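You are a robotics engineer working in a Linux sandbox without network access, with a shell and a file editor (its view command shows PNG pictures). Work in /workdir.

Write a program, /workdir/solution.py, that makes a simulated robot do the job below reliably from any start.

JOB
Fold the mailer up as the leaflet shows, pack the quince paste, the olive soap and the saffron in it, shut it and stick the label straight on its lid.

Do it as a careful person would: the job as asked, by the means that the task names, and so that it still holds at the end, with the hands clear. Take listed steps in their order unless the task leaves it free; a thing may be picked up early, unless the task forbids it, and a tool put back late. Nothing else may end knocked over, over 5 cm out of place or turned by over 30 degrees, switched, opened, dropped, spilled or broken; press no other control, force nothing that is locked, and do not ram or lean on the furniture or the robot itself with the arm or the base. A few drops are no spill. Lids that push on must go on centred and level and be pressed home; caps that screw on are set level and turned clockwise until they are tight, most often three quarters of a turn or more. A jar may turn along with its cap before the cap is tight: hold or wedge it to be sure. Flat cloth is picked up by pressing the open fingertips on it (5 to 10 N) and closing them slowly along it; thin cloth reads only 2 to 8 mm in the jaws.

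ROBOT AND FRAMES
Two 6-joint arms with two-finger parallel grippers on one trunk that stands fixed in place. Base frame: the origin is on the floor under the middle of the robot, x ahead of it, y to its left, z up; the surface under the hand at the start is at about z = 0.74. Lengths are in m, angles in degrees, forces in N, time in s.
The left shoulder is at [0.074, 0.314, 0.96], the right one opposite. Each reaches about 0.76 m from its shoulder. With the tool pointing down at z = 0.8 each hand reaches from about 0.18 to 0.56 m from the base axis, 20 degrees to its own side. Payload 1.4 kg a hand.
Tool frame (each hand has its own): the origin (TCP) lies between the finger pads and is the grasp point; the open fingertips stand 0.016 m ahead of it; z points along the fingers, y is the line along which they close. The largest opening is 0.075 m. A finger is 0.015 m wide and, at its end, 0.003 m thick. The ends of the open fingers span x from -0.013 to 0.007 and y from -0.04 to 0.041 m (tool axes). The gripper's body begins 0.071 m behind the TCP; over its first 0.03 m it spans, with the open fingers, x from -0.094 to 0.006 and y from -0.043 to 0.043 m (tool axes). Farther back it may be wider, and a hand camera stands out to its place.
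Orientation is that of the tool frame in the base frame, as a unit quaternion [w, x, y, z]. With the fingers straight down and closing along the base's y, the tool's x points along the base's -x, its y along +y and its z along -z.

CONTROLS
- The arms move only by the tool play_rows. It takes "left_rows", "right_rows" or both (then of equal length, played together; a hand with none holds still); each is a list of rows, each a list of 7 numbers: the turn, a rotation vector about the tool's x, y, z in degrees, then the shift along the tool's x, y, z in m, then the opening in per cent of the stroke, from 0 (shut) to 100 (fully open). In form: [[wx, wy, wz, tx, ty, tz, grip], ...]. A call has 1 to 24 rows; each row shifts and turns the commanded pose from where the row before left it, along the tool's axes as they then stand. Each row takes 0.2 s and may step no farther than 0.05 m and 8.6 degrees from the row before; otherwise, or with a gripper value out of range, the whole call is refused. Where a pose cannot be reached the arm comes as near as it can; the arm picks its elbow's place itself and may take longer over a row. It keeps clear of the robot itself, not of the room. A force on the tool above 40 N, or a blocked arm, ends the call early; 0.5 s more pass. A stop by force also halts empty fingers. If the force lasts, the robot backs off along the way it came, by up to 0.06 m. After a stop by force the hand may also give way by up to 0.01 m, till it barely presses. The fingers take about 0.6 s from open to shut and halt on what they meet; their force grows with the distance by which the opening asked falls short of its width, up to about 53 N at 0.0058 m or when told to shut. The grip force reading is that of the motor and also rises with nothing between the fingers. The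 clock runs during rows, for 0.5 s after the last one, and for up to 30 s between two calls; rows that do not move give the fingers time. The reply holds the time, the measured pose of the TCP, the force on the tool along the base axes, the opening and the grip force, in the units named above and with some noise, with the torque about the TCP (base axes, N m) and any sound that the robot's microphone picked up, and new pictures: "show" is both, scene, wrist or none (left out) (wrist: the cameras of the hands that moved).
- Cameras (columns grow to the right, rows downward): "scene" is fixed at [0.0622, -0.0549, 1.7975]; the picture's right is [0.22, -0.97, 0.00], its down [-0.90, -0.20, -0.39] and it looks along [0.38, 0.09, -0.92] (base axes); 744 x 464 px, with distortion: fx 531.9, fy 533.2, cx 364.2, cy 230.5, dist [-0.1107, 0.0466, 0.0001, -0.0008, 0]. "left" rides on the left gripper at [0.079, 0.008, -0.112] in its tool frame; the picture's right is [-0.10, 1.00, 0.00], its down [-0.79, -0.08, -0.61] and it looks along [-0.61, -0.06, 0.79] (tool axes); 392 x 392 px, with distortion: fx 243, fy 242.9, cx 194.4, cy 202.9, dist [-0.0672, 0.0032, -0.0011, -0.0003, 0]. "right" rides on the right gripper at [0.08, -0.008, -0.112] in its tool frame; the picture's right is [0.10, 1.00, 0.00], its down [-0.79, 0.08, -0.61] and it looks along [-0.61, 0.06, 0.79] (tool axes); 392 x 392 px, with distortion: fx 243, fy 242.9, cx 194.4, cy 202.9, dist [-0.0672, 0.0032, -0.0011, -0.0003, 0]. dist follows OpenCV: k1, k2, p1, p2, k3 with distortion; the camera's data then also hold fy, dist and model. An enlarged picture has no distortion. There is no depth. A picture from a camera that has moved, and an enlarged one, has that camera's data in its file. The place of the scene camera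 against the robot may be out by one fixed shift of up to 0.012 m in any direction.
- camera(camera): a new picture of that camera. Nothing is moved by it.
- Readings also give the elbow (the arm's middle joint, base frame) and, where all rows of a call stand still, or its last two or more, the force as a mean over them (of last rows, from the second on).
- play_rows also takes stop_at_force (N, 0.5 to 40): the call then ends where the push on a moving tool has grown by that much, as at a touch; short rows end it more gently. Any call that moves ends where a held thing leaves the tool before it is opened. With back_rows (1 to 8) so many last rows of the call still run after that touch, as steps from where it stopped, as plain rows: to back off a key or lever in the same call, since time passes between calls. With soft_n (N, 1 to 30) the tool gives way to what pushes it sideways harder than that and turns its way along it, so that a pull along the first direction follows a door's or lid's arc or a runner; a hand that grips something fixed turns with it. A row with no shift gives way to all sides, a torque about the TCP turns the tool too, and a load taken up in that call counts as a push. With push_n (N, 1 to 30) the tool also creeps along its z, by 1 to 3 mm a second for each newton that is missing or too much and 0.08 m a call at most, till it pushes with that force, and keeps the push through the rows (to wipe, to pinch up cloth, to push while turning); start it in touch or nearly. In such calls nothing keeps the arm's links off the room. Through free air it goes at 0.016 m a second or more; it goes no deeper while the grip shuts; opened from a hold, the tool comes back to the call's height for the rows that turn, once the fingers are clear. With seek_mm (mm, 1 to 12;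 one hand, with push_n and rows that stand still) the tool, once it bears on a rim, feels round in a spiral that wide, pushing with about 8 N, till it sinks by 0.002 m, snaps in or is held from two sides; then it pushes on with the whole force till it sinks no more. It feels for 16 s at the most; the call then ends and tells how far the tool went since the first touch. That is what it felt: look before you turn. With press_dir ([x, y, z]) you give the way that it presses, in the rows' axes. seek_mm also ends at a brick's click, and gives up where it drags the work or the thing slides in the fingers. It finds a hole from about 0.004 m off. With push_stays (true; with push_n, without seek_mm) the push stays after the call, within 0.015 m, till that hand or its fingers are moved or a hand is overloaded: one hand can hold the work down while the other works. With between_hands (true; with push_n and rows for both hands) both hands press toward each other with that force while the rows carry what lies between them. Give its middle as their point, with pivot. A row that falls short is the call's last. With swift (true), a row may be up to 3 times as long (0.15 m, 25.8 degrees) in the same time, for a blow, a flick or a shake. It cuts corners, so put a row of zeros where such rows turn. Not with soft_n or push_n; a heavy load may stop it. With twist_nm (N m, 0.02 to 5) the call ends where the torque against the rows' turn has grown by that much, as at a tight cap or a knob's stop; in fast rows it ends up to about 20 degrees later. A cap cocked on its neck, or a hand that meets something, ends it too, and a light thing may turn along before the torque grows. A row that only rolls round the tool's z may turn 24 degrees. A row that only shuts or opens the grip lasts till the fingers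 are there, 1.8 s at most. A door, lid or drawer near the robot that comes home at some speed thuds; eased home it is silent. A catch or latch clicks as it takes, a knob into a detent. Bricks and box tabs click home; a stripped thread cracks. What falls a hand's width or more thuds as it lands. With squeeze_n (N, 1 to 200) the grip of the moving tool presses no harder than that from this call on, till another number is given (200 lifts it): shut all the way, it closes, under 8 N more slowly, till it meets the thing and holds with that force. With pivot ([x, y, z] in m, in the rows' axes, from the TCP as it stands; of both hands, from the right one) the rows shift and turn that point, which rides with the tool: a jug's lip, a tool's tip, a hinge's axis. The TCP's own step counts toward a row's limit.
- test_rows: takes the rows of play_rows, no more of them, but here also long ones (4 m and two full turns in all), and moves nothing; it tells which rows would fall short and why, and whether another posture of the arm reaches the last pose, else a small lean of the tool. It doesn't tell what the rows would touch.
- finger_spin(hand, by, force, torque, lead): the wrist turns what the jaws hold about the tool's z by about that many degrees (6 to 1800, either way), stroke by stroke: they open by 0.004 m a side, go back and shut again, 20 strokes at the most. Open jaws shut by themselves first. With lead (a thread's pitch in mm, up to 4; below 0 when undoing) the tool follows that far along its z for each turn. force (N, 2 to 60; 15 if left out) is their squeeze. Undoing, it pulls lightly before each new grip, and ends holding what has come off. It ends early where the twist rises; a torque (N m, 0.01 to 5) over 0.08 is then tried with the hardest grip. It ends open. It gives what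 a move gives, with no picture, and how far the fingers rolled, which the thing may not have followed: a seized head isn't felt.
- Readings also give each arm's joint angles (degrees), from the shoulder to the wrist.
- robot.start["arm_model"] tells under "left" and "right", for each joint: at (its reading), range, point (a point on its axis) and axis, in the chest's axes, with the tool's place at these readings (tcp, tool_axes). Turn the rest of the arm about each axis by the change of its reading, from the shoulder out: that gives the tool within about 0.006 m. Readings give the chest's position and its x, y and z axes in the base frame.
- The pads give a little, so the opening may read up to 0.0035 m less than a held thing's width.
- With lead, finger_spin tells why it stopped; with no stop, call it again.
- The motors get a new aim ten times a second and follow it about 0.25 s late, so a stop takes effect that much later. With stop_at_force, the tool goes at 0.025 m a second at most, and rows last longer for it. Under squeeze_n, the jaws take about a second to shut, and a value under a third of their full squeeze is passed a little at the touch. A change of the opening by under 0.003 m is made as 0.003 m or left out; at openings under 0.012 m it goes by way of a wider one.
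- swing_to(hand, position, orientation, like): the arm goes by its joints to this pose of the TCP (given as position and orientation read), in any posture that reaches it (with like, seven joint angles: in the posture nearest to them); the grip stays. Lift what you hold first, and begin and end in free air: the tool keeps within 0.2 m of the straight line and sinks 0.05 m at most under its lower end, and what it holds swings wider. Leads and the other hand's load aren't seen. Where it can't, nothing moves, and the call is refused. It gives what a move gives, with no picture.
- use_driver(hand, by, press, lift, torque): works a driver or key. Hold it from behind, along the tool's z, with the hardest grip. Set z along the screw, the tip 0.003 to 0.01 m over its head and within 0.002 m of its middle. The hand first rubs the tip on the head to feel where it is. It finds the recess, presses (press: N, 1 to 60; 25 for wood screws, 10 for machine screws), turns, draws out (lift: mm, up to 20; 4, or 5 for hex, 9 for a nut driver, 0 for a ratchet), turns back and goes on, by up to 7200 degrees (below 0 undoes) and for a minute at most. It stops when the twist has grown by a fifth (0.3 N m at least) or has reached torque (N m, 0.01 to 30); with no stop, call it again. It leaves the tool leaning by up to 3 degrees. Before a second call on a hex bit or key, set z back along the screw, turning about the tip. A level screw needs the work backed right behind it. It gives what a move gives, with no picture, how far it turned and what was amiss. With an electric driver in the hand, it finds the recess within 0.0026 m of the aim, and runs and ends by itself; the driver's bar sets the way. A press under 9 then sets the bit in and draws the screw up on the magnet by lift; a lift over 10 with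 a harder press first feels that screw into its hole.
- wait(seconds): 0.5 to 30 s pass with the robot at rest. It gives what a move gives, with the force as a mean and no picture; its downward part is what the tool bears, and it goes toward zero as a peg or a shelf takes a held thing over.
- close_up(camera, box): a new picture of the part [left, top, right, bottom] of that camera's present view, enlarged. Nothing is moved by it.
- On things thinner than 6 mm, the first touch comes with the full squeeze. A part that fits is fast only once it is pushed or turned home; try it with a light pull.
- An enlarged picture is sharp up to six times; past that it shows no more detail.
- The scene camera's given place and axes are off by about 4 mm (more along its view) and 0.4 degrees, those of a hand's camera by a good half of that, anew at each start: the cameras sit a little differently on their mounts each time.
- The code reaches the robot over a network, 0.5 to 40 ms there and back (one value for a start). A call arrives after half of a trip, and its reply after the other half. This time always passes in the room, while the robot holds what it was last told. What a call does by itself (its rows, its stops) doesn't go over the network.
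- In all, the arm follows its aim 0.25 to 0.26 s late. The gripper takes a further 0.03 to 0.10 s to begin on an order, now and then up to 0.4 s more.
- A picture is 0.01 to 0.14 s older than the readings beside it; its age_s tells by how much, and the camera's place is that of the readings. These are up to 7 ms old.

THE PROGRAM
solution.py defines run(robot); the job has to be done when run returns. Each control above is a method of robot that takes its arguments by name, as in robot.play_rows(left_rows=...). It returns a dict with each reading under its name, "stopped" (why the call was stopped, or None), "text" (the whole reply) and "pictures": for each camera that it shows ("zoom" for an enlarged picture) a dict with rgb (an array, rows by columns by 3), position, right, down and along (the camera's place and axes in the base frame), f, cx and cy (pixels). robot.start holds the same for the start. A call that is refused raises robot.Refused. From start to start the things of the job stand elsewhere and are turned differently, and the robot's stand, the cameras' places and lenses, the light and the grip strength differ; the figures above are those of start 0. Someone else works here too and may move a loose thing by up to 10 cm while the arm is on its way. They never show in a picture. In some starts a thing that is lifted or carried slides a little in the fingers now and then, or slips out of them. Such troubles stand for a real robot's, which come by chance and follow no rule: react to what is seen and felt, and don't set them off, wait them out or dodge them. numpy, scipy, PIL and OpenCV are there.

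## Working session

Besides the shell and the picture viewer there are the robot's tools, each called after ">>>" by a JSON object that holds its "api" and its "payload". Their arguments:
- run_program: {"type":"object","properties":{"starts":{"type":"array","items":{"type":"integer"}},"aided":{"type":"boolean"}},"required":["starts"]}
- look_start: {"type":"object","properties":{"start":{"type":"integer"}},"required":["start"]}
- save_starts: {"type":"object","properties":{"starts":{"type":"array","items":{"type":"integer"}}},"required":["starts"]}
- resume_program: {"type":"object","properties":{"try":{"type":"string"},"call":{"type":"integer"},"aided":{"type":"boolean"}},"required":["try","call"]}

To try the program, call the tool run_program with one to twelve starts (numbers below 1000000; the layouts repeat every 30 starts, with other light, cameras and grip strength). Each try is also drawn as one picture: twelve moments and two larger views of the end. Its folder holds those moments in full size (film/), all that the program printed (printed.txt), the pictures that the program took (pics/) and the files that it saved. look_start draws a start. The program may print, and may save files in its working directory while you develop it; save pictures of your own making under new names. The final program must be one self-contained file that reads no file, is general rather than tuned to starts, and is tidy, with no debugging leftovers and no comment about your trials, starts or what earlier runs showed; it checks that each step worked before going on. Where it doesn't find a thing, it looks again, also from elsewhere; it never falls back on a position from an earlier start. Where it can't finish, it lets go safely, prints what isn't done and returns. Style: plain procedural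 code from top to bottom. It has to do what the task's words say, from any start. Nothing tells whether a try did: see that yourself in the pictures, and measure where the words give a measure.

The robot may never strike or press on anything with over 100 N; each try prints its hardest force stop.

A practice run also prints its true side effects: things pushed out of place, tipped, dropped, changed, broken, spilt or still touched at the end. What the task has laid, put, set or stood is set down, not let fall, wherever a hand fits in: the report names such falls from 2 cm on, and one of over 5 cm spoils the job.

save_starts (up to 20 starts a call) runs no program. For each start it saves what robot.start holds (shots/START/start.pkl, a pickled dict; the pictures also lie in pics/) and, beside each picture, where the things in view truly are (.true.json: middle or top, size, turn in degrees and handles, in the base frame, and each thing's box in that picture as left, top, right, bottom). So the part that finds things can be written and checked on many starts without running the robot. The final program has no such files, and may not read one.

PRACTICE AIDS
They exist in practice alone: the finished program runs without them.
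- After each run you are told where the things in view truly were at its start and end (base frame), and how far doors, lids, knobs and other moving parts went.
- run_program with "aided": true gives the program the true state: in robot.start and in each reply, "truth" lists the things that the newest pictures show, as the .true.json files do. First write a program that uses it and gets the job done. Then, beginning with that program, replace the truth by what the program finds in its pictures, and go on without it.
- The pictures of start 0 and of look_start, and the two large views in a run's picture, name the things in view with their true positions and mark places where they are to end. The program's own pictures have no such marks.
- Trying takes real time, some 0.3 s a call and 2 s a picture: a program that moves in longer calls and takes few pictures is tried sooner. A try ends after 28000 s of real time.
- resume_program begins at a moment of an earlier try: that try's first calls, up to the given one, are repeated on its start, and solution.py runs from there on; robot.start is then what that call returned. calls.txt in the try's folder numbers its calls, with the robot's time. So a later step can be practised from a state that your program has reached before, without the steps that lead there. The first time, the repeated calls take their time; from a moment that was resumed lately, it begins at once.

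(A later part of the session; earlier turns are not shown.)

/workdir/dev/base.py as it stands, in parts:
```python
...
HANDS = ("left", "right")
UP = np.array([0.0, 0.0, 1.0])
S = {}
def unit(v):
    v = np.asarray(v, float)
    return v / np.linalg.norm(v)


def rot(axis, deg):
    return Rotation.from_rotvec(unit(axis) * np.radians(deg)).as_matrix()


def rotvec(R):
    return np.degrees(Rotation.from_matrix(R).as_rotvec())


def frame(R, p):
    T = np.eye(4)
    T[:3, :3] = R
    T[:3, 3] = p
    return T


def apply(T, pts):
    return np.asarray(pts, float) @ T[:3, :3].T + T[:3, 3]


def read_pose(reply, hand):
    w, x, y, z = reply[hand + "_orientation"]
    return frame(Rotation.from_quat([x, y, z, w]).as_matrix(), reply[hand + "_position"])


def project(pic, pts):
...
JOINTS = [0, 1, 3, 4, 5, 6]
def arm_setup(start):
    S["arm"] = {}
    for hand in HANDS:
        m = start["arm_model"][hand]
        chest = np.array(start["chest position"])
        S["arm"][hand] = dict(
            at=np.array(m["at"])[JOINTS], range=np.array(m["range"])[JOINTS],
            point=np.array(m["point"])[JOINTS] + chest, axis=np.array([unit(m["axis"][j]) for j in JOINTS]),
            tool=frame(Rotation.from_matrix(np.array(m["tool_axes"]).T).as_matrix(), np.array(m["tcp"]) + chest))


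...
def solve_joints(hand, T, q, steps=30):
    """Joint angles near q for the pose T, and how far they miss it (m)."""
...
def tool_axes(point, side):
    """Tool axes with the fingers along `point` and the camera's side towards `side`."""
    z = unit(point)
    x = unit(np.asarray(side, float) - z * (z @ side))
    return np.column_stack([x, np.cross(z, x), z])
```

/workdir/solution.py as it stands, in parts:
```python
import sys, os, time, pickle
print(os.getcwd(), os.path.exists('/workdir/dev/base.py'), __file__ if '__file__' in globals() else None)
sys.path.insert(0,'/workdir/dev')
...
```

>>> {"api": "run_program", "payload": {"starts": [0], "aided": true}}

```text
start 0: the program ran to its end; ended at 18 s after 29 calls; force stops 0; side effects: none; picture: runs/004_start0/film.png
truly, at the start (base frame, m): mailer middle [0.369, 0.075, 0.741], turned -60.0 degrees; quince paste middle [0.47, 0.502, 0.749], turned 112.0 degrees; mailer inside top [0.372, 0.077, 0.743], turned -60.0 degrees; olive soap middle [0.623, 0.391, 0.749], turned -141.0 degrees; saffron middle [0.456, -0.208, 0.748], turned 3.0 degrees; label middle [0.535, -0.246, 0.815], turned -104.0 degrees; mailer left inner wall middle [0.271, 0.246, 0.741], turned to 0.0 degrees (shut 90.0, open 0.0); label feeder middle [0.575, -0.255, 0.777], turned -104.0 degrees; mailer left wall top middle [0.288, 0.215, 0.741], turned to 0.0 degrees (shut 90.0, open 0.0); mailer left lid wing middle [0.465, 0.252, 0.741], turned to 0.0 degrees (shut 90.0, open 0.0); mailer left back ear middle [0.386, 0.216, 0.741], turned to 0.0 degrees (shut 90.0, open 0.0); mailer right front ear middle [0.351, -0.066, 0.741], turned to -0.0 degrees (shut 90.0, open 0.0); mailer left outer wall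 middle [0.306, 0.184, 0.741], turned to -0.0 degrees (shut 90.0, open 0.0); mailer right inner wall middle [0.467, -0.096, 0.741], turned to 0.0 degrees (shut 90.0, open 0.0)
truly, at the end (base frame, m): mailer middle [0.369, 0.075, 0.741], turned -60.0 degrees; quince paste middle [0.47, 0.502, 0.749], turned 112.0 degrees; mailer inside top [0.372, 0.077, 0.743], turned -60.0 degrees; olive soap middle [0.623, 0.391, 0.749], turned -141.0 degrees; saffron middle [0.456, -0.208, 0.748], turned 3.0 degrees; label middle [0.535, -0.246, 0.815], turned -104.0 degrees; mailer left inner wall middle [0.271, 0.246, 0.741], turned to 0.0 degrees (shut 90.0, open 0.0); label feeder middle [0.575, -0.255, 0.777], turned -104.0 degrees; mailer left wall top middle [0.288, 0.215, 0.741], turned to 0.0 degrees (shut 90.0, open 0.0); mailer left lid wing middle [0.465, 0.252, 0.741], turned to 0.0 degrees (shut 90.0, open 0.0); mailer left back ear middle [0.386, 0.216, 0.741], turned to 0.0 degrees (shut 90.0, open 0.0); mailer left outer wall middle [0.306, 0.184, 0.741], turned to -0.0 degrees (shut 90.0, open 0.0); mailer right front ear middle [0.351, -0.066, 0.741], turned to -0.0 degrees (shut 90.0, open 0.0); mailer right inner wall middle [0.467, -0.096, 0.741], turned to 0.0 degrees (shut 90.0, open 0.0)
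truly, parts that move: mailer left inner wall turns from 90 (shut) to 0 (open) degrees: 0 at the start, 0 to 0 on the way, 0 at the end; mailer left wall top turns from 90 (shut) to 0 (open) degrees: 0 at the start, 0 to 0 on the way, 0 at the end; mailer left lid wing turns from 90 (shut) to 0 (open) degrees: 0 at the start, 0 to 0 on the way, 0 at the end; mailer left back ear turns from 90 (shut) to 0 (open) degrees: 0 at the start, 0 to 0 on the way, 0 at the end; mailer right front ear turns from 90 (shut) to 0 (open) degrees: -0 at the start, -0 to -0 on the way, -0 at the end; mailer left outer wall turns from 90 (shut) to 0 (open) degrees: -0 at the start, -0 to -0 on the way, -0 at the end; mailer right inner wall turns from 90 (shut) to 0 (open) degrees: 0 at the start, 0 to 0 on the way, 0 at the end
0.215, 0.741], 'moves': 'turns', 'axis': [0.87, 0.5, 0.0], 'pivot': [0.29, 0.212, 0.741], 'now': 0.0, 'shut_open': [90.0, 0.0]}, {'name': 'mailer left lid wing', 'centre': [0.465, 0.252, 0.741], 'handles': [[0.462, 0.278, 0.741]], 'moves': 'turns', 'axis': [0.87, 0.5, 0.0], 'pivot': [0.475, 0.23, 0.741], 'now': 0.0, 'shut_open': [90.0, 0.0]}, {'name': 'mailer left back ear', 'centre': [0.386, 0.216, 0.741], 'handles': [[0.374, 0.23, 0.741]], 'moves': 'turns', 'axis': [0.87, 0.5, 0.0], 'pivot': [0.4, 0.196, 0.741], 'now': 0.0, 'shut_open': [90.0, 0.0]}, {'name': 'mailer left outer wall', 'centre': [0.306, 0.184, 0.741], 'moves': 'turns', 'axis': [0.87, 0.5, 0.0], 'pivot': [0.322, 0.156, 0.741], 'now': -0.0, 'shut_open': [90.0, 0.0]}, {'name': 'mailer right front ear', 'centre': [0.351, -0.066, 0.741], 'handles': [[0.364, -0.08, 0.741]], 'moves': 'turns', 'axis': [-0.87, -0.5, 0.0], 'pivot': [0.338, -0.047, 0.741], 'now': -0.0, 'shut_open': [90.0, 0.0]}, {'name': 'mailer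 right inner wall', 'centre': [0.467, -0.096, 0.741], 'handles': [[0.479, -0.117, 0.741]], 'moves': 'turns', 'axis': [-0.87, -0.5, 0.0], 'pivot': [0.451, -0.069, 0.741], 'now': 0.0, 'shut_open': [90.0, 0.0]}], 'pictures': {'zoom': {'position': array([ 0.0622, -0.0549,  1.7975]), 'right': array([ 0.2225, -0.9749,  0.    ]), 'down': array([-0.8977, -0.2049, -0.39  ]), 'along': array([ 0.3803,  0.0868, -0.9208]), 'f': 2705.3, 'cx': 341.8, 'cy': -200.6, 'age_s': 0.055, 'rgb': array([[[142, 119,  90],
        [145, 121,  92],
        [145, 121,  91],
        ...,
        [142, 119,  90],
        [141, 118,  90],
        [141, 118,  90]],

       [[146, 121,  93],
        [145, 121,  91],
        [144, 119,  89],
        ...,
        [140, 117,  89],
        [140, 117,  89],
        [141, 117,  89]],

       [[146, 122,  93],
        [145, 122,  93],
        [144, 120,  91],
        ...,
        [140, 117,  88],
        [141, 118,  89],
        [141, 118,  90]],

       ...,

       [[127,  72,  37],
        [128,  73,  38],
        [127,  72,  37],
        ...,
        [121,  81,  52],
        [123,  83,  53],
        [123,  84,  53]],

       [[128,  71,  37],
        [128,  73,  38],
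        [127,  72,  37],
        ...,
        [120,  81,  52],
        [120,  81,  52],
        [120,  81,  52]],

       [[131,  75,  40],
        [129,  74,  38],
        [129,  74,  37],
        ...,
        [119,  81,  52],
        [119,  80,  52],
        [121,  82,  54]]], shape=(462, 744, 3), dtype=uint8)}}}
```

```bash
cd /workdir; head -62 runs/004_start0/printed.txt | cut -c1-260; ls runs/004_start0/pics
```

```text
/workdir/runs/004_start0 True solution.py
0.0 [('left', [0.2761, 0.5777, 0.9581], array([1.6, 0.1, 0.2]), [0.1, -0.1, 0.1]), ('right', [0.2886, -0.4186, 0.9848], array([-1. ,  0.9, -0.3]), [0.5, -0.1, 0.6])]
0.8 [('left', [0.2762, 0.5777, 0.9581], array([1.6, 0.1, 0.2]), [0.2, -0.4, 0.1]), ('right', [0.2886, -0.4186, 0.9848], array([-1. ,  0.9, -0.3]), [0.1, -0.1, 0.2])]
1.5 [('left', [0.2762, 0.5777, 0.9581], array([1.6, 0.1, 0.2]), [0.6, 0.2, 0.6]), ('right', [0.2886, -0.4186, 0.9848], array([-1. ,  0.9, -0.3]), [0.0, 0.1, 0.1])]
2.2 [('left', [0.2762, 0.5777, 0.9581], array([1.6, 0.1, 0.2]), [0.0, 0.1, 0.2]), ('right', [0.2886, -0.4186, 0.9848], array([-1. ,  0.9, -0.3]), [-0.3, 0.3, -0.4])]
time_s: 2.2
left_position: [0.2762, 0.5777, 0.9581]
left_orientation: [-0.001, -0.002, 1.0, 0.014]
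left_ft_force: [0.0, 0.1, 0.2]
left_mean force: [-0.1, 0.08, -0.18]
left_ft_torque: [-0.02, -0.01, 0.0]
left_opening: 0.0749
left_grasp_force: 0.0
left_joint angles: [-46.4, 23.1, 0.0, 81.7, 74.1, 91.2, -46.1]
left_elbow: [0.145, 0.3901, 1.2028]
right_position: [0.2886, -0.4186, 0.9848]
right_orientation: [-0.008, 0.003, 1.0, -0.009]
right_ft_force: [-0.3, 0.3, -0.4]
right_mean force: [-0.14, 0.03, -0.13]
right_ft_torque: [-0.03, -0.01, 0.01]
right_opening: 0.0749
right_grasp_force: 0.1
right_joint angles: [-22.8, 5.9, 0.0, 97.5, 77.1, 91.3, -22.5]
right_elbow: [0.1031, -0.3179, 1.223]
left joints allow a turn about the tool's z of: [70.0, -170.0]
right joints allow a turn about the tool's z of: [150.0, -100.0]
chest position: [0.0001, -0.0002, 0.9599]
chest axes: [[1.0, 0.0, 0.0], [0.0, 1.0, 0.0], [0.0, 0.0, 1.0]]
3.0 [('left', [0.2765, 0.5788, 0.9436], array([ 1.9, -0.2,  0.3]), [1.5, 0.8, 1.1]), ('right', [0.2886, -0.4187, 0.9848], array([-1. ,  0.9, -0.3]), [-0.1, -0.4, 0.3])]
3.7 [('left', [0.2758, 0.5793, 0.9245], array([ 1.9, -0.2,  0.3]), [-0.1, 0.3, 2.1]), ('right', [0.2886, -0.4187, 0.9848], array([-1. ,  0.9, -0.3]), [-0.6, 0.6, -0.5])]
4.4 [('left', [0.2761, 0.5803, 0.9032], array([ 1.9, -0.2,  0.3]), [1.3, 1.2, 1.9]), ('right', [0.2886, -0.4187, 0.9848], array([-1. ,  0.9, -0.3]), [0.3, 0.1, -0.2])]
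5.2 [('left', [0.2762, 0.5798, 0.9032], array([ 1.9, -0.1,  0.3]), [-1.4, -1.6, -0.1]), ('right', [0.2886, -0.4186, 0.9848], array([-1. ,  0.9, -0.3]), [0.1, -0.4, 0.2])]
5.9 [('left', [0.2761, 0.5799, 0.9033], array([ 1.9, -0.1,  0.3]), [-0.5, -0.2, 1.1]), ('right', [0.2886, -0.4186, 0.9848], array([-1. ,  0.9, -0.3]), [-0.4, -0.4, 0.8])]
6.7 [('left', [0.2761, 0.5792, 0.9033], array([1.8, 0. , 0.3]), [-1.2, -1.8, -0.9]), ('right', [0.2886, -0.4186, 0.9848], array([-1. ,  0.9, -0.3]), [0.0, 0.4, 0.4])]
7.4 [('left', [0.2758, 0.5791, 0.9035], array([1.8, 0. , 0.3]), [-1.2, -0.2, -0.8]), ('right', [0.2886, -0.4187, 0.9848], array([-1. ,  0.9, -0.3]), [-0.7, 0.5, 0.3])]
8.1 [('left', [0.2753, 0.5787, 0.9049], array([1.6, 0.1, 0.3]), [-0.7, -0.8, -1.2]), ('right', [0.2886, -0.4187, 0.9848], array([-1. ,  0.9, -0.3]), [-0.5, 0.0, 0.2])]
8.9 [('left', [0.2758, 0.5795, 0.9078], array([1.7, 0.1, 0.3]), [-1.6, -2.1, -1.2]), ('right', [0.2886, -0.4187, 0.9848], array([-1. ,  0.9, -0.3]), [-0.2, -0.5, -0.4])]
9.6 [('left', [0.2751, 0.5787, 0.9089], array([1.5, 0.3, 0.3]), [-0.6, -0.7, -1.5]), ('right', [0.2886, -0.4187, 0.9848], array([-1. ,  0.9, -0.3]), [0.0, -0.9, 0.5])]
10.4 [('left', [0.2752, 0.5787, 0.9095], array([1.5, 0.3, 0.3]), [-1.7, -1.0, -1.8]), ('right', [0.2886, -0.4187, 0.9848], array([-1. ,  0.9, -0.3]), [0.5, -0.2, -0.4])]
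11.1 [('left', [0.2755, 0.5783, 0.911], array([1.4, 0.5, 0.2]), [0.5, -0.5, -0.7]), ('right', [0.2886, -0.4187, 0.9848], array([-1. ,  0.9, -0.3]), [0.1, 0.3, 0.5])]
11.8 [('left', [0.2745, 0.5779, 0.9119], array([1.3, 0.6, 0.3]), [-0.6, -1.0, -2.7]), ('right', [0.2886, -0.4187, 0.9848], array([-1. ,  0.9, -0.3]), [-0.6, 0.1, -1.2])]
12.6 [('left', [0.2772, 0.5789, 0.9152], array([1.5, 0.2, 0.2]), [-1.8, -1.1, -1.9]), ('right', [0.2886, -0.4187, 0.9848], array([-1. ,  0.9, -0.3]), [0.2, 0.3, 0.1])]
13.3 [('left', [0.2782, 0.5793, 0.9157], array([1.6, 0.1, 0.1]), [-2.8, -1.1, -0.9]), ('right', [0.2886, -0.4187, 0.9848], array([-1. ,  0.9, -0.3]), [-0.2, 0.0, 0.4])]
14.1 [('left', [0.2807, 0.5801, 0.9184], array([ 1.9, -0.2,  0.1]), [-2.9, -1.5, 0.7]), ('right', [0.2886, -0.4187, 0.9848], array([-1. ,  0.9, -0.3]), [-0.5, 0.4, 0.1])]
14.8 [('left', [0.2817, 0.5801, 0.9193], array([ 1.9, -0.2,  0.1]), [-3.2, -1.6, -1.8]), ('right', [0.2886, -0.4187, 0.9848], array([-1. ,  0.9, -0.3]), [-0.3, 0.1, -0.2])]
15.5 [('left', [0.2842, 0.5798, 0.921], array([ 2.2, -0.3,  0. ]), [-2.6, -2.5, -0.5]), ('right', [0.2886, -0.4187, 0.9848], array([-1. ,  0.9, -0.3]), [0.0, 0.0, 0.0])]
18.1 [('left', [0.2843, 0.58, 0.921], array([ 2.2, -0.3,  0. ]), [-2.1, -1.7, -0.4]), ('right', [0.2886, -0.4187, 0.9848], array([-1. ,  0.9, -0.3]), [-0.4, 0.9, -1.1])]
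time_s: 18.1
left_position: [0.2843, 0.58, 0.921]
left_orientation: [0.003, 0.0, 1.0, 0.019]
left_ft_force: [-2.1, -1.7, -0.4]
left_mean force: [-2.47, -2.04, -0.95]
left_ft_torque: [0.04, -0.02, -0.04]
left_opening: 0.0749
left_grasp_force: 0.1
left_joint angles: [-45.7, 24.8, 0.0, 87.7, 65.6, 91.2, -45.7]
left_elbow: [0.151, 0.394, 1.1998]
right_position: [0.2886, -0.4187, 0.9848]
right_orientation: [-0.008, 0.003, 1.0, -0.009]
right_ft_force: [-0.4, 0.9, -1.1]
right_mean force: [-0.07, -0.04, -0.21]
right_ft_torque: [-0.02, 0.0, 0.02]
000_left.json
000_left.png
000_right.json
000_right.png
000_scene.json
000_scene.png
027_zoom.json
027_zoom.png
028_zoom.json
028_zoom.png
029_zoom.json
029_zoom.png
030_zoom.json
030_zoom.png
031_zoom.json
031_zoom.png
032_zoom.json
032_zoom.png
```

```bash
cd /workdir; sed -n 71,73p runs/004_start0/printed.txt | cut -c1-700; cat > dev/tools.py <<'E'
import json, numpy as np, cv2
from PIL import Image
def load(path):
    p=json.load(open(path.replace('.png','')+'.json'))
    for k in ('position','right','down','along','dist'):
        if k in p: p[k]=np.array(p[k],float)
    p['rgb']=np.array(Image.open(path.replace('.png','')+'.png').convert('RGB'))
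    return p
def sheet(ims,cols,out='/tmp/z.png',scale=1.0,labels=None):
    ims=[np.array(Image.open(i).convert('RGB')) if isinstance(i,str) else i for i in ims]
    if scale!=1: ims=[cv2.resize(i,None,fx=scale,fy=scale,interpolation=cv2.INTER_AREA if scale<1 else cv2.INTER_CUBIC) for i in ims]
    h=max(i.shape[0] for i in ims); w=max(i.shape[1] for i in ims)
    rows=-(-len(ims)//cols)
    W=np.zeros((h*rows,w*cols,3),np.uint8)
    for j,i in enumerate(ims):
        if i.ndim==2: i=np.dstack([i]*3)
        y,x=(j//cols)*h,(j%cols)*w
        W[y:y+i.shape[0],x:x+i.shape[1]]=i
        if labels: cv2.putText(W,str(labels[j]),(x+4,y+16),0,0.55,(0,255,255),2 if w>500 else 1)
    Image.fromarray(W).save(out)
E
cat > /tmp/a.py <<'E'
import sys; sys.path.insert(0,'/workdir/dev')
from base import *; from tools import *
T=frame(rot(UP,-60),[0.369,0.075,0.7425])
res=0.0004
xs=np.arange(-0.26,0.26,res); ys=np.arange(0.31,-0.15,-res)
X,Y=np.meshgrid(xs,ys); P=apply(T,np.stack([X,Y,0*X],-1))
acc=np.zeros(X.shape+(3,)); w=np.zeros(X.shape)
for i in range(27,33):
    p=load(f'/workdir/runs/004_start0/pics/0{i}_zoom'); uv=project(p,P).astype(np.float32)
    im=cv2.remap(p['rgb'],uv[...,0],uv[...,1],cv2.INTER_LINEAR); m=(uv[...,0]>1)&(uv[...,0]<742)&(uv[...,1]>1)&(uv[...,1]<460)
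    acc+=im*m[...,None]; w+=m
im=(acc/np.maximum(w,1)[...,None]).astype(np.uint8)
np.save('/tmp/flat.npy',im)
im=np.clip(im*1.4,0,255).astype(np.uint8)
for x in np.arange(-0.25,0.26,0.05):
    c=int((x+0.26)/res); cv2.line(im,(c,0),(c,15),(0,255,255),1); cv2.putText(im,f'{x:.2f}',(c+2,28),0,0.45,(0,255,255),1)
for y in np.arange(-0.1,0.31,0.05):
    c=int((0.31-y)/res); cv2.line(im,(0,c),(15,c),(0,255,255),1); cv2.putText(im,f'{y:.2f}',(18,c),0,0.45,(0,255,255),1)
Image.fromarray(im).save('/tmp/z.png')
E
python3 /tmp/a.py
```

```text
        [145, 121,  92],
        [145, 121,  91],
        ...,
```

View /tmp/z.png

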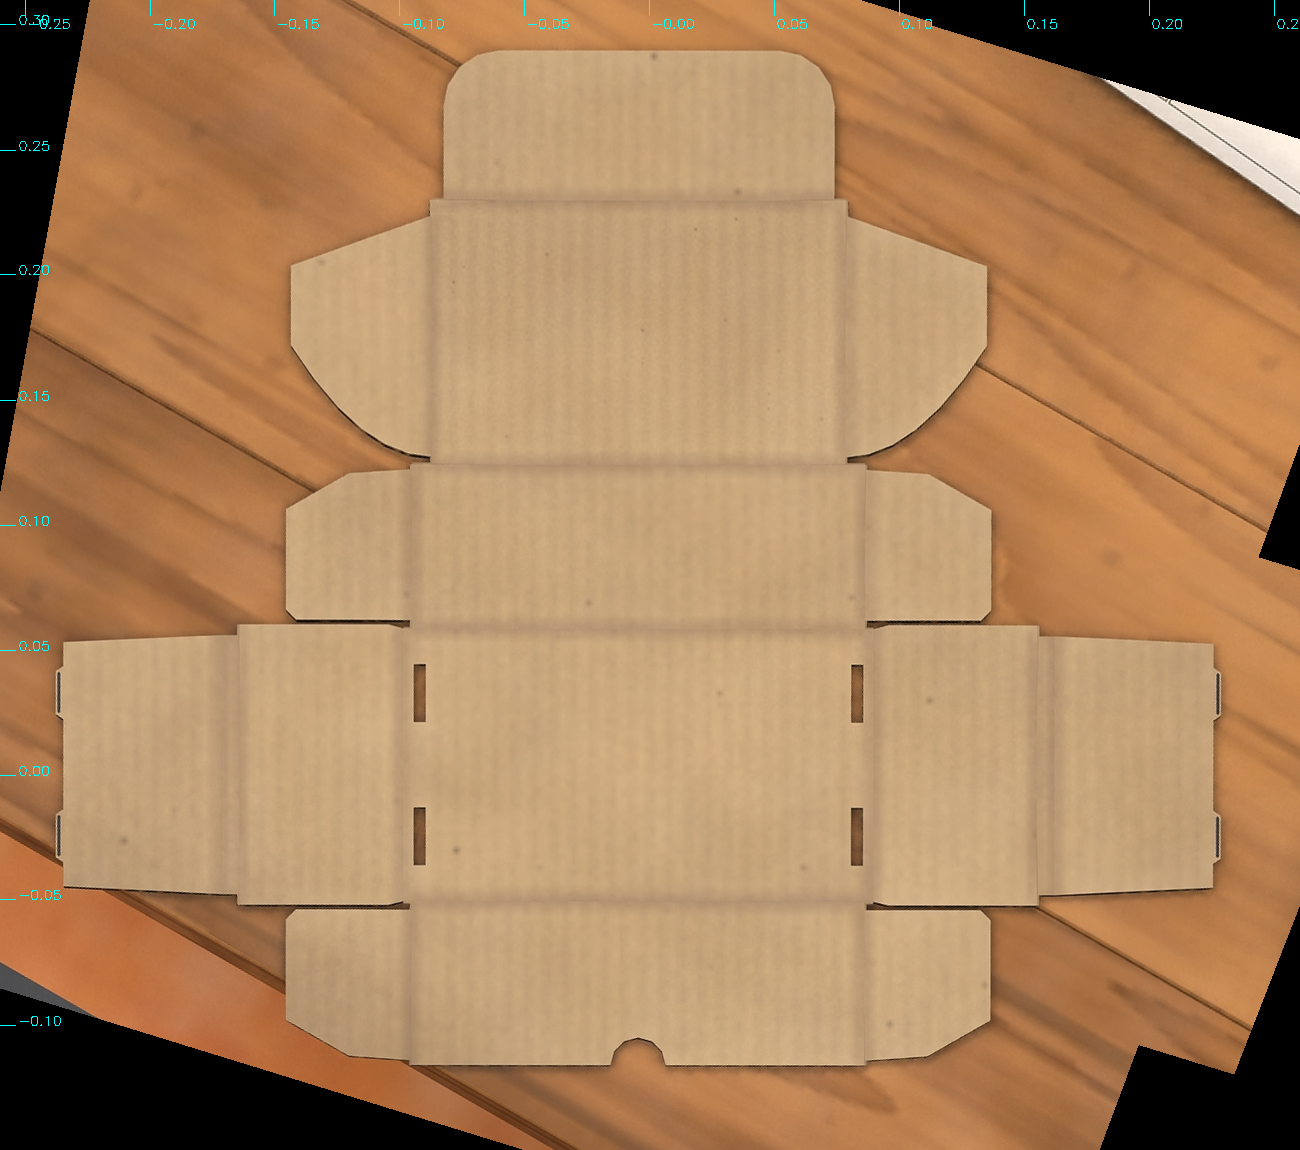

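```bash
cd /workdir; grep -n "^{" runs/004_start0/printed.txt | head -1 | cut -c1-600; cat > dev/motion.py <<'E'
from base import *
import pickle, os


def begin(robot):
    S["robot"], S["reply"] = robot, robot.start
    if "arm_model" in robot.start:
        arm_setup(robot.start)
    else:
        arm_setup(pickle.load(open("/workdir/shots/0/start.pkl", "rb")))
    S["aim"] = {h: read_pose(robot.start, h) for h in HANDS}
    S["grip"] = {h: robot.start[h + "_opening"] / 0.075 * 100 for h in HANDS}
    S["n"] = 0


def call(name, **kw):
    r = getattr(S["robot"], name)(**kw)
    S["n"] += 1
    if "left_position" in r:
        S["reply"] = r
    if r.get("stopped"):
        print("call", S["n"], "stopped:", r["stopped"])
    if "truth" in r:
        S["truth"] = r["truth"]
    return r


def pose(hand):
    return read_pose(S["reply"], hand)


def joints(hand):
    return np.array(S["reply"][hand + "_joint angles"])[JOINTS]


def path_rows(start, goals, step, turn):
    """Poses from start through the goals in steps that are small enough."""
    out = []
    for goal in goals:
        n = int(np.ceil(max(np.linalg.norm(goal[:3, 3] - start[:3, 3]) / step,
                            np.linalg.norm(rotvec(start[:3, :3].T @ goal[:3, :3])) / turn, 1e-6)))
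        out += between(start, goal, n)
        start = goal
    return out


def between(a, b, n):
    w = Rotation.from_matrix(a[:3, :3].T @ b[:3, :3]).as_rotvec()
    return [frame(a[:3, :3] @ Rotation.from_rotvec(w * t).as_matrix(), a[:3, 3] + t * (b[:3, 3] - a[:3, 3]))
            for t in np.arange(1, n + 1) / n]


def move(left=None, right=None, step=0.03, turn=8.0, grip=None, hold=0, **kw):
    goals = {h: g if isinstance(g, list) else [g] for h, g in (("left", left), ("right", right)) if g is not None}
    grip = grip or {}
    paths = {h: path_rows(S["aim"][h], g, step, turn) for h, g in goals.items()}
    for h in grip:
        paths.setdefault(h, [S["aim"][h]])
        S["grip"][h] = grip[h]
    n = max(len(p) for p in paths.values()) + hold
    for i in range(0, n, 24):
        rows = {}
        for h, p in paths.items():
            rows[h + "_rows"] = []
            for k in range(i, min(i + 24, n)):
                T = p[min(k, len(p) - 1)]
                d = np.linalg.inv(S["aim"][h]) @ T
                rows[h + "_rows"].append([*map(float, rotvec(d[:3, :3])), *map(float, d[:3, 3]), float(min(S["grip"][h], 100))])
                S["aim"][h] = T
        r = call("play_rows", **rows, **kw)
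        if r["stopped"]:
            for h in paths:
                S["aim"][h] = pose(h)
            break
    return r


def swing(hand, T, like=None):
    x, y, z, w = Rotation.from_matrix(T[:3, :3]).as_quat()
    kw = {} if like is None else dict(like=[float(v) for v in np.insert(like, 2, 0)])
    r = call("swing_to", hand=hand, position=[float(v) for v in T[:3, 3]], orientation=[w, x, y, z], **kw)
    S["aim"][hand] = T
    return r


def report(tag, *hands):
    r = S["reply"]
    for h in hands or HANDS:
        T, A = pose(h), S["aim"][h]
        print(f"{S['n']} {tag} {h[0]} p", np.round(T[:3, 3] * 1000, 1), "err", np.round((T[:3, 3] - A[:3, 3]) * 1000, 1),
              np.round(rotvec(T[:3, :3] @ A[:3, :3].T), 1), "F", r[h + "_ft_force"], "q", np.round(joints(h)).astype(int), "o", r[h + "_opening"])


def look(camera):
    return call("camera", camera=camera)["pictures"][camera]


def zoom(camera, centre, size):
    pic = S.get("scene") or S["robot"].start["pictures"]["scene"]
    u, v = project(pic, centre)
    h = size / 2 * pic["f"] / ((np.asarray(centre) - pic["position"]) @ pic["along"])
    return call("close_up", camera=camera, box=[float(x) for x in (max(u - 1.6 * h, 0), max(v - h, 0), min(u + 1.6 * h, 744), min(v + h, 464))])["pictures"]["zoom"]
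E
cat > solution.py <<'E'
import sys
sys.path.insert(0,'/workdir/dev')
from motion import *
def run(robot):
    begin(robot)
    r=robot.test_rows(left_rows=[[0,0,0,-0.3,0,0,100]]); print(r['text'], [k for k in r])
    # left hand horizontal, pointing to -y, seen from the scene camera at several rolls
    P=np.array([0.36,0.05,1.0])
    for side in ([0,0,1],[-1,0,0],[0.0,0,-1]):
      for g in (100,0):
        T=frame(tool_axes([0.5,-0.8,0],side),P)
        try: swing('left',T)
        except Exception as e: print(e); continue
        report('swing','left')
        move(grip={'left':g},hold=3); report('grip','left')
        zoom('scene',P-T[:3,2]*0.05,0.17)
        look('left')
        pickle.dump(S['reply'],open(f"r{S['n']}.pkl",'wb'))
E
```

```text
69:{'stopped': None, 'text': 'left hand would fall short: row 1 (row 1: joint 4 at its end (1 is at the shoulder); short by 0.162 m and 0.0 degrees; no clear posture reaches the last pose from here)', 'left hand would fall short': 'row 1 (row 1: joint 4 at its end (1 is at the shoulder); short by 0.162 m and 0.0 degrees; no clear posture reaches the last pose from here)', 'truth': [{'name': 'mailer', 'centre': [0.369, 0.075, 0.741], 'size': [0.186, 0.108, 0.003], 'yaw': -60.0, 'tilt': 0, 'foot_top_z': [0.74, 0.743]}, {'name': 'quince paste', 'centre': [0.47, 0.502, 0.749], 'size': [0.075, 0.04
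```

>>> {"api": "run_program", "payload": {"starts": [12]}}

```text
start 12: the program ran to its end; ended at 11 s after 19 calls; force stops 0; side effects: none; picture: runs/005_start12/film.png
truly, at the start (base frame, m): mailer middle [0.473, 0.106, 0.741], turned -109.0 degrees; quince paste middle [0.401, 0.334, 0.749], turned 9.0 degrees; mailer inside top [0.476, 0.104, 0.743], turned -109.0 degrees; olive soap middle [0.694, 0.336, 0.749], turned 132.0 degrees; saffron middle [0.429, -0.282, 0.748], turned -123.0 degrees; label middle [0.624, -0.209, 0.815], turned -103.0 degrees; mailer left front ear middle [0.428, 0.241, 0.741], turned to -0.0 degrees (shut 90.0, open 0.0); mailer front wall middle [0.391, 0.133, 0.741], turned to 0.0 degrees (shut 90.0, open 0.0); mailer right inner wall middle [0.41, -0.081, 0.741], turned to 0.0 degrees (shut 90.0, open 0.0); mailer right wall top middle [0.421, -0.048, 0.741], turned to 0.0 degrees (shut 90.0, open 0.0); mailer right front ear middle [0.356, 0.025, 0.741], turned to -0.0 degrees (shut 90.0, open 0.0); mailer right outer wall middle [0.433, -0.014, 0.741], turned to -0.0 degrees (shut 90.0, open 0.0); mailer left outer wall middle [0.513, 0.225, 0.741], turned to -0.0 degrees (shut 90.0, open 0.0); mailer left wall top middle [0.524, 0.259, 0.741], turned to 0.0 degrees (shut 90.0, open 0.0); mailer left inner wall middle [0.535, 0.293, 0.741], turned to 0.0 degrees (shut 90.0, open 0.0); mailer right back ear middle [0.517, -0.029, 0.741], turned to 0.0 degrees (shut 90.0, open 0.0)
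truly, at the end (base frame, m): mailer middle [0.473, 0.106, 0.741], turned -109.0 degrees; quince paste middle [0.401, 0.334, 0.749], turned 9.0 degrees; mailer inside top [0.476, 0.104, 0.743], turned -109.0 degrees; olive soap middle [0.694, 0.336, 0.749], turned 132.0 degrees; saffron middle [0.429, -0.282, 0.748], turned -123.0 degrees; label middle [0.624, -0.209, 0.815], turned -103.0 degrees; mailer right inner wall middle [0.41, -0.081, 0.741], turned to 0.0 degrees (shut 90.0, open 0.0); mailer right wall top middle [0.421, -0.048, 0.741], turned to 0.0 degrees (shut 90.0, open 0.0); mailer right front ear middle [0.356, 0.025, 0.741], turned to -0.0 degrees (shut 90.0, open 0.0); mailer right outer wall middle [0.433, -0.014, 0.741], turned to -0.0 degrees (shut 90.0, open 0.0); mailer front wall middle [0.391, 0.133, 0.741], turned to 0.0 degrees (shut 90.0, open 0.0); mailer right back ear middle [0.517, -0.029, 0.741], turned to 0.0 degrees (shut 90.0, open 0.0); mailer back wall middle [0.555, 0.078, 0.741], turned to -0.0 degrees (shut 90.0, open 0.0); mailer left front ear middle [0.428, 0.241, 0.741], turned to -0.0 degrees (shut 90.0, open 0.0); mailer left outer wall middle [0.513, 0.225, 0.741], turned to -0.0 degrees (shut 90.0, open 0.0); mailer right lid wing middle [0.602, -0.049, 0.741], turned to 0.0 degrees (shut 90.0, open 0.0)
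truly, parts that move: mailer left front ear turns from 90 (shut) to 0 (open) degrees: -0 at the start, -0 to -0 on the way, -0 at the end; mailer front wall turns from 90 (shut) to 0 (open) degrees: 0 at the start, 0 to 0 on the way, 0 at the end; mailer right inner wall turns from 90 (shut) to 0 (open) degrees: 0 at the start, 0 to 0 on the way, 0 at the end; mailer right wall top turns from 90 (shut) to 0 (open) degrees: 0 at the start, 0 to 0 on the way, 0 at the end; mailer right front ear turns from 90 (shut) to 0 (open) degrees: -0 at the start, -0 to -0 on the way, -0 at the end; mailer right outer wall turns from 90 (shut) to 0 (open) degrees: -0 at the start, -0 to -0 on the way, -0 at the end; mailer left outer wall turns from 90 (shut) to 0 (open) degrees: -0 at the start, -0 to -0 on the way, -0 at the end; mailer left wall top turns from 90 (shut) to 0 (open) degrees: 0 at the start, 0 to 0 on the way, 0 at the end
left hand would fall short: row 1 (row 1: joint 4 at its end (1 is at the shoulder); short by 0.208 m and 0.0 degrees; no clear posture reaches the last pose from here) ['stopped', 'text', 'left hand would fall short', 'pictures']
it found no way there; nothing moved
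it found no way there; nothing moved
1 swing l p [365.1  50.7 995.9] err [ 5.1  0.7 -4.1] [0.5 0.5 0.7] F [1.7, -0.4, -0.3] q [ 19  11 154 -74  52  90] o 0.075
2 grip l p [365.2  50.7 995.9] err [ 5.2  0.7 -4.1] [0.6 0.5 0.8] F [2.1, 0.2, -1.4] q [ 19  11 154 -74  52  90] o 0.075
5 swing l p [365.1  50.6 995.9] err [ 5.1  0.6 -4.1] [0.6 0.5 0.7] F [2.3, 0.2, -1.6] q [ 19  11 154 -74  52  90] o 0.075
6 grip l p [363.1  50.2 999.1] err [ 3.1  0.2 -0.9] [ 0.  -0.1  0.4] F [1.3, 0.1, -1.0] q [ 19  10 154 -74  51  90] o 0.0
9 swing l p [ 362.4   49.8 1001.3] err [ 2.4 -0.2  1.3] [-0.3 -0.1 -0.3] F [1.4, -0.9, 0.0] q [ 27  -7 156 -59  59   0] o 0.0
10 grip l p [ 362.    49.3 1000.8] err [ 2.  -0.7  0.8] [-0.4  0.1  0. ] F [1.7, -0.5, -0.5] q [ 27  -7 156 -59  59   0] o 0.075
13 swing l p [ 362.    49.3 1000.8] err [ 2.  -0.7  0.8] [-0.4  0.1  0. ] F [2.0, -0.4, -1.1] q [ 27  -7 156 -59  59   0] o 0.075
14 grip l p [ 361.2   49.2 1000.5] err [ 1.2 -0.8  0.5] [-0.3  0.2  0.2] F [1.5, 0.1, -0.7] q [ 27  -7 156 -59  59   0] o 0.0
```

```bash
cd /workdir; ls runs/005_start12/pics/*.png; python3 -c "
import sys,glob; sys.path.insert(0,'dev')
from tools import *
f=sorted(glob.glob('runs/005_start12/pics/*zoom.png')); l=sorted(glob.glob('runs/005_start12/pics/*left.png'))
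sheet(f+l[1:3],2)"
```

```text
runs/005_start12/pics/000_left.png
runs/005_start12/pics/000_right.png
runs/005_start12/pics/000_scene.png
runs/005_start12/pics/006_zoom.png
runs/005_start12/pics/007_left.png
runs/005_start12/pics/011_zoom.png
runs/005_start12/pics/012_left.png
runs/005_start12/pics/015_zoom.png
runs/005_start12/pics/016_left.png
runs/005_start12/pics/020_zoom.png
runs/005_start12/pics/021_left.png
```

View /tmp/z.png

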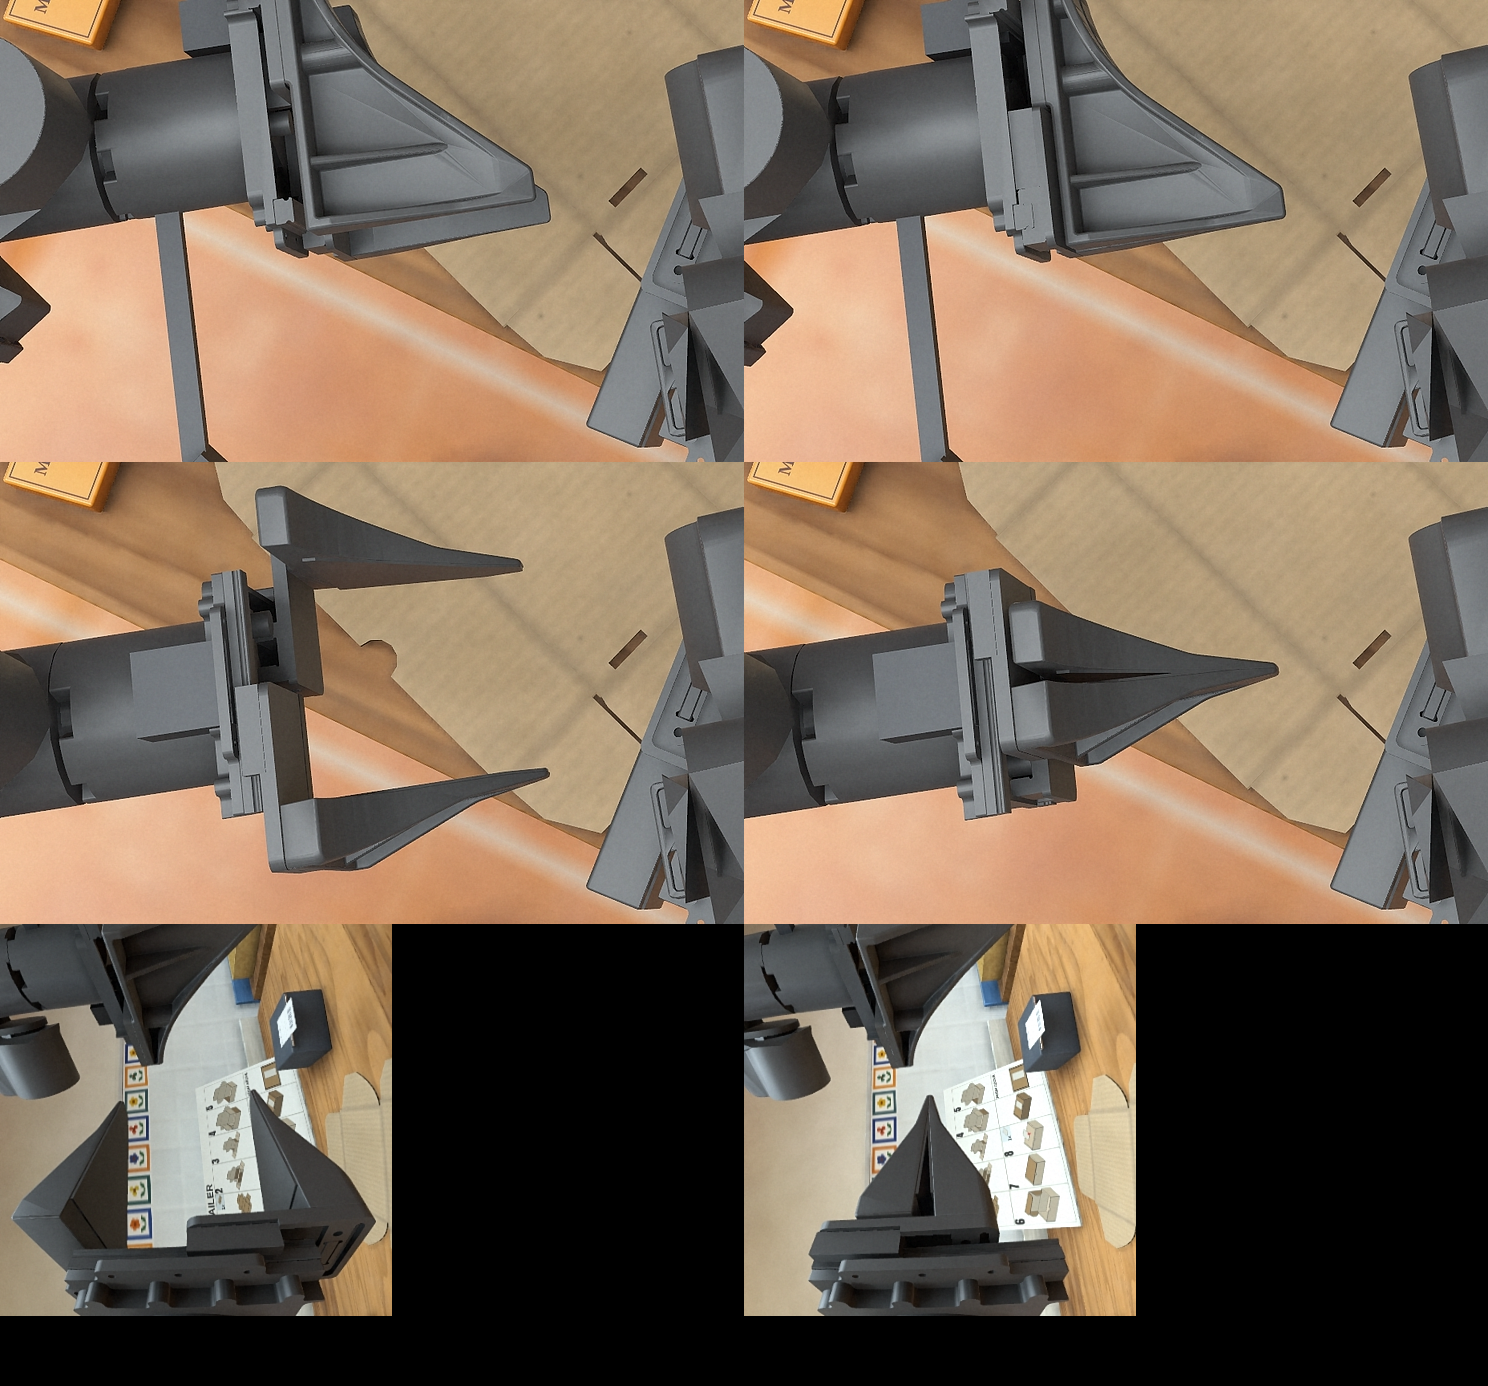

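```bash
cd /workdir; cat > solution.py <<'E'
import sys
sys.path.insert(0,'/workdir/dev')
from motion import *
def run(robot):
    begin(robot)
    rng=np.random.default_rng(int(abs(robot.start['left_position'][0])*1e4))
    m=[t for t in robot.start['truth'] if t['name']=='mailer'][0]
    c=np.array(m['centre']); log=[]
    park={'left':frame(tool_axes(-UP,[-1,0,0]),[0.25,0.45,0.98]),'right':frame(tool_axes(-UP,[-1,0,0]),[0.25,-0.45,0.98])}
    for h in HANDS: swing(h,park[h])
    move(grip={'left':0,'right':0},hold=3)
    z=zoom('scene',c+[0.05,0,0],0.55)
    log.append(dict(scene=z,truth=robot.start['truth']))
    for h in HANDS:
        b=S['arm'][h]['point'][0]; k=0
        q=joints(h)
        while k<16:
            p=c+[rng.uniform(-0.05,0.1),rng.uniform(-0.08,0.08),rng.uniform(0.05,0.14)]
            out=unit((p-b)*[1,1,0]); lat=np.cross(UP,out)
            d=-UP+out*rng.uniform(-0.1,0.9)+lat*rng.uniform(-0.6,0.6)
            T=frame(tool_axes(d,rot(UP,rng.uniform(-90,90))@-out),p)
            q2,e=solve_joints(h,T,q)
            if e>1e-3 or np.abs(q2[3])>80 or q2[2]<15 or abs(q2[5])>105: continue
            q=q2;k+=1
            if k==1: swing(h,T,q)
            for j in range(4):
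                if j: T=frame(T[:3,:3],T[:3,3]+rng.normal(0,0.003*j,3))
                r=move(**{h:T},hold=2 if j else 0,**({'show':'wrist'} if j==3 else {}))
                log.append(dict(hand=h,aim=T,reply=r,j=j))
        swing(h,park[h])
    pickle.dump(log,open('log.pkl','wb'))
E
```

```text
(no output)
```

>>> {"api": "run_program", "payload": {"starts": [28], "aided": true}}

```text
start 28: the program ran to its end; ended at 183 s after 136 calls; force stops 0; side effects: none; picture: runs/006_start28/film.png
truly, at the start (base frame, m): mailer middle [0.433, 0.012, 0.741], turned -95.0 degrees; quince paste middle [0.449, 0.293, 0.749], turned 173.0 degrees; mailer inside top [0.437, 0.012, 0.743], turned -95.0 degrees; olive soap middle [0.544, 0.355, 0.749], turned -106.0 degrees; saffron middle [0.357, -0.366, 0.748], turned -146.0 degrees; label middle [0.524, -0.251, 0.815], turned -105.0 degrees; mailer left front ear middle [0.358, 0.133, 0.741], turned to -0.0 degrees (shut 90.0, open 0.0); mailer front wall middle [0.347, 0.02, 0.741], turned to 0.0 degrees (shut 90.0, open 0.0); mailer left outer wall middle [0.444, 0.138, 0.741], turned to -0.0 degrees (shut 90.0, open 0.0); mailer right front ear middle [0.338, -0.094, 0.741], turned to -0.0 degrees (shut 90.0, open 0.0); mailer left wall top middle [0.447, 0.174, 0.741], turned to 0.0 degrees (shut 90.0, open 0.0); mailer left inner wall middle [0.45, 0.209, 0.741], turned to 0.0 degrees (shut 90.0, open 0.0); mailer right outer wall middle [0.422, -0.113, 0.741], turned to -0.0 degrees (shut 90.0, open 0.0); mailer right wall top middle [0.418, -0.149, 0.741], turned to 0.0 degrees (shut 90.0, open 0.0); mailer left back ear middle [0.527, 0.118, 0.741], turned to 0.0 degrees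 (shut 90.0, open 0.0); mailer right inner wall middle [0.415, -0.184, 0.741], turned to 0.0 degrees (shut 90.0, open 0.0)
truly, at the end (base frame, m): mailer middle [0.473, 0.001, 0.742], turned -94.0 degrees; quince paste middle [0.449, 0.293, 0.749], turned 173.0 degrees; mailer inside top [0.477, 0.001, 0.743], turned -94.0 degrees; olive soap middle [0.544, 0.355, 0.749], turned -106.0 degrees; saffron middle [0.357, -0.366, 0.748], turned -146.0 degrees; label middle [0.524, -0.251, 0.815], turned -105.0 degrees; mailer right inner wall middle [0.46, -0.195, 0.742], turned to -0.0 degrees (shut 90.0, open 0.0); label feeder middle [0.564, -0.262, 0.777], turned -105.0 degrees; mailer left inner wall middle [0.486, 0.198, 0.742], turned to 0.0 degrees (shut 90.0, open 0.0); mailer right wall top middle [0.462, -0.16, 0.742], turned to 0.0 degrees (shut 90.0, open 0.0); mailer left front ear middle [0.395, 0.121, 0.742], turned to 0.2 degrees (shut 90.0, open 0.0); mailer right front ear middle [0.38, -0.107, 0.742], turned to 0.1 degrees (shut 90.0, open 0.0); mailer left wall top middle [0.484, 0.163, 0.742], turned to -0.0 degrees (shut 90.0, open 0.0)
truly, parts that move: mailer left front ear turns from 90 (shut) to 0 (open) degrees: -0 at the start, -0 to 0.2 on the way, 0.2 at the end; mailer front wall turns from 90 (shut) to 0 (open) degrees: 0 at the start, 0 to 0.1 on the way, 0.1 at the end; mailer left outer wall turns from 90 (shut) to 0 (open) degrees: -0 at the start, -0 to -0 on the way, 0 at the end; mailer right front ear turns from 90 (shut) to 0 (open) degrees: -0 at the start, -0 to 0.1 on the way, 0.1 at the end; mailer left wall top turns from 90 (shut) to 0 (open) degrees: 0 at the start, 0 to 0 on the way, -0 at the end; mailer left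 inner wall turns from 90 (shut) to 0 (open) degrees: 0 at the start, 0 to 0 on the way, 0 at the end; mailer right outer wall turns from 90 (shut) to 0 (open) degrees: -0 at the start, -0 to -0 on the way, 0 at the end; mailer right wall top turns from 90 (shut) to 0 (open) degrees: 0 at the start, 0 to 0 on the way, 0 at the end
```

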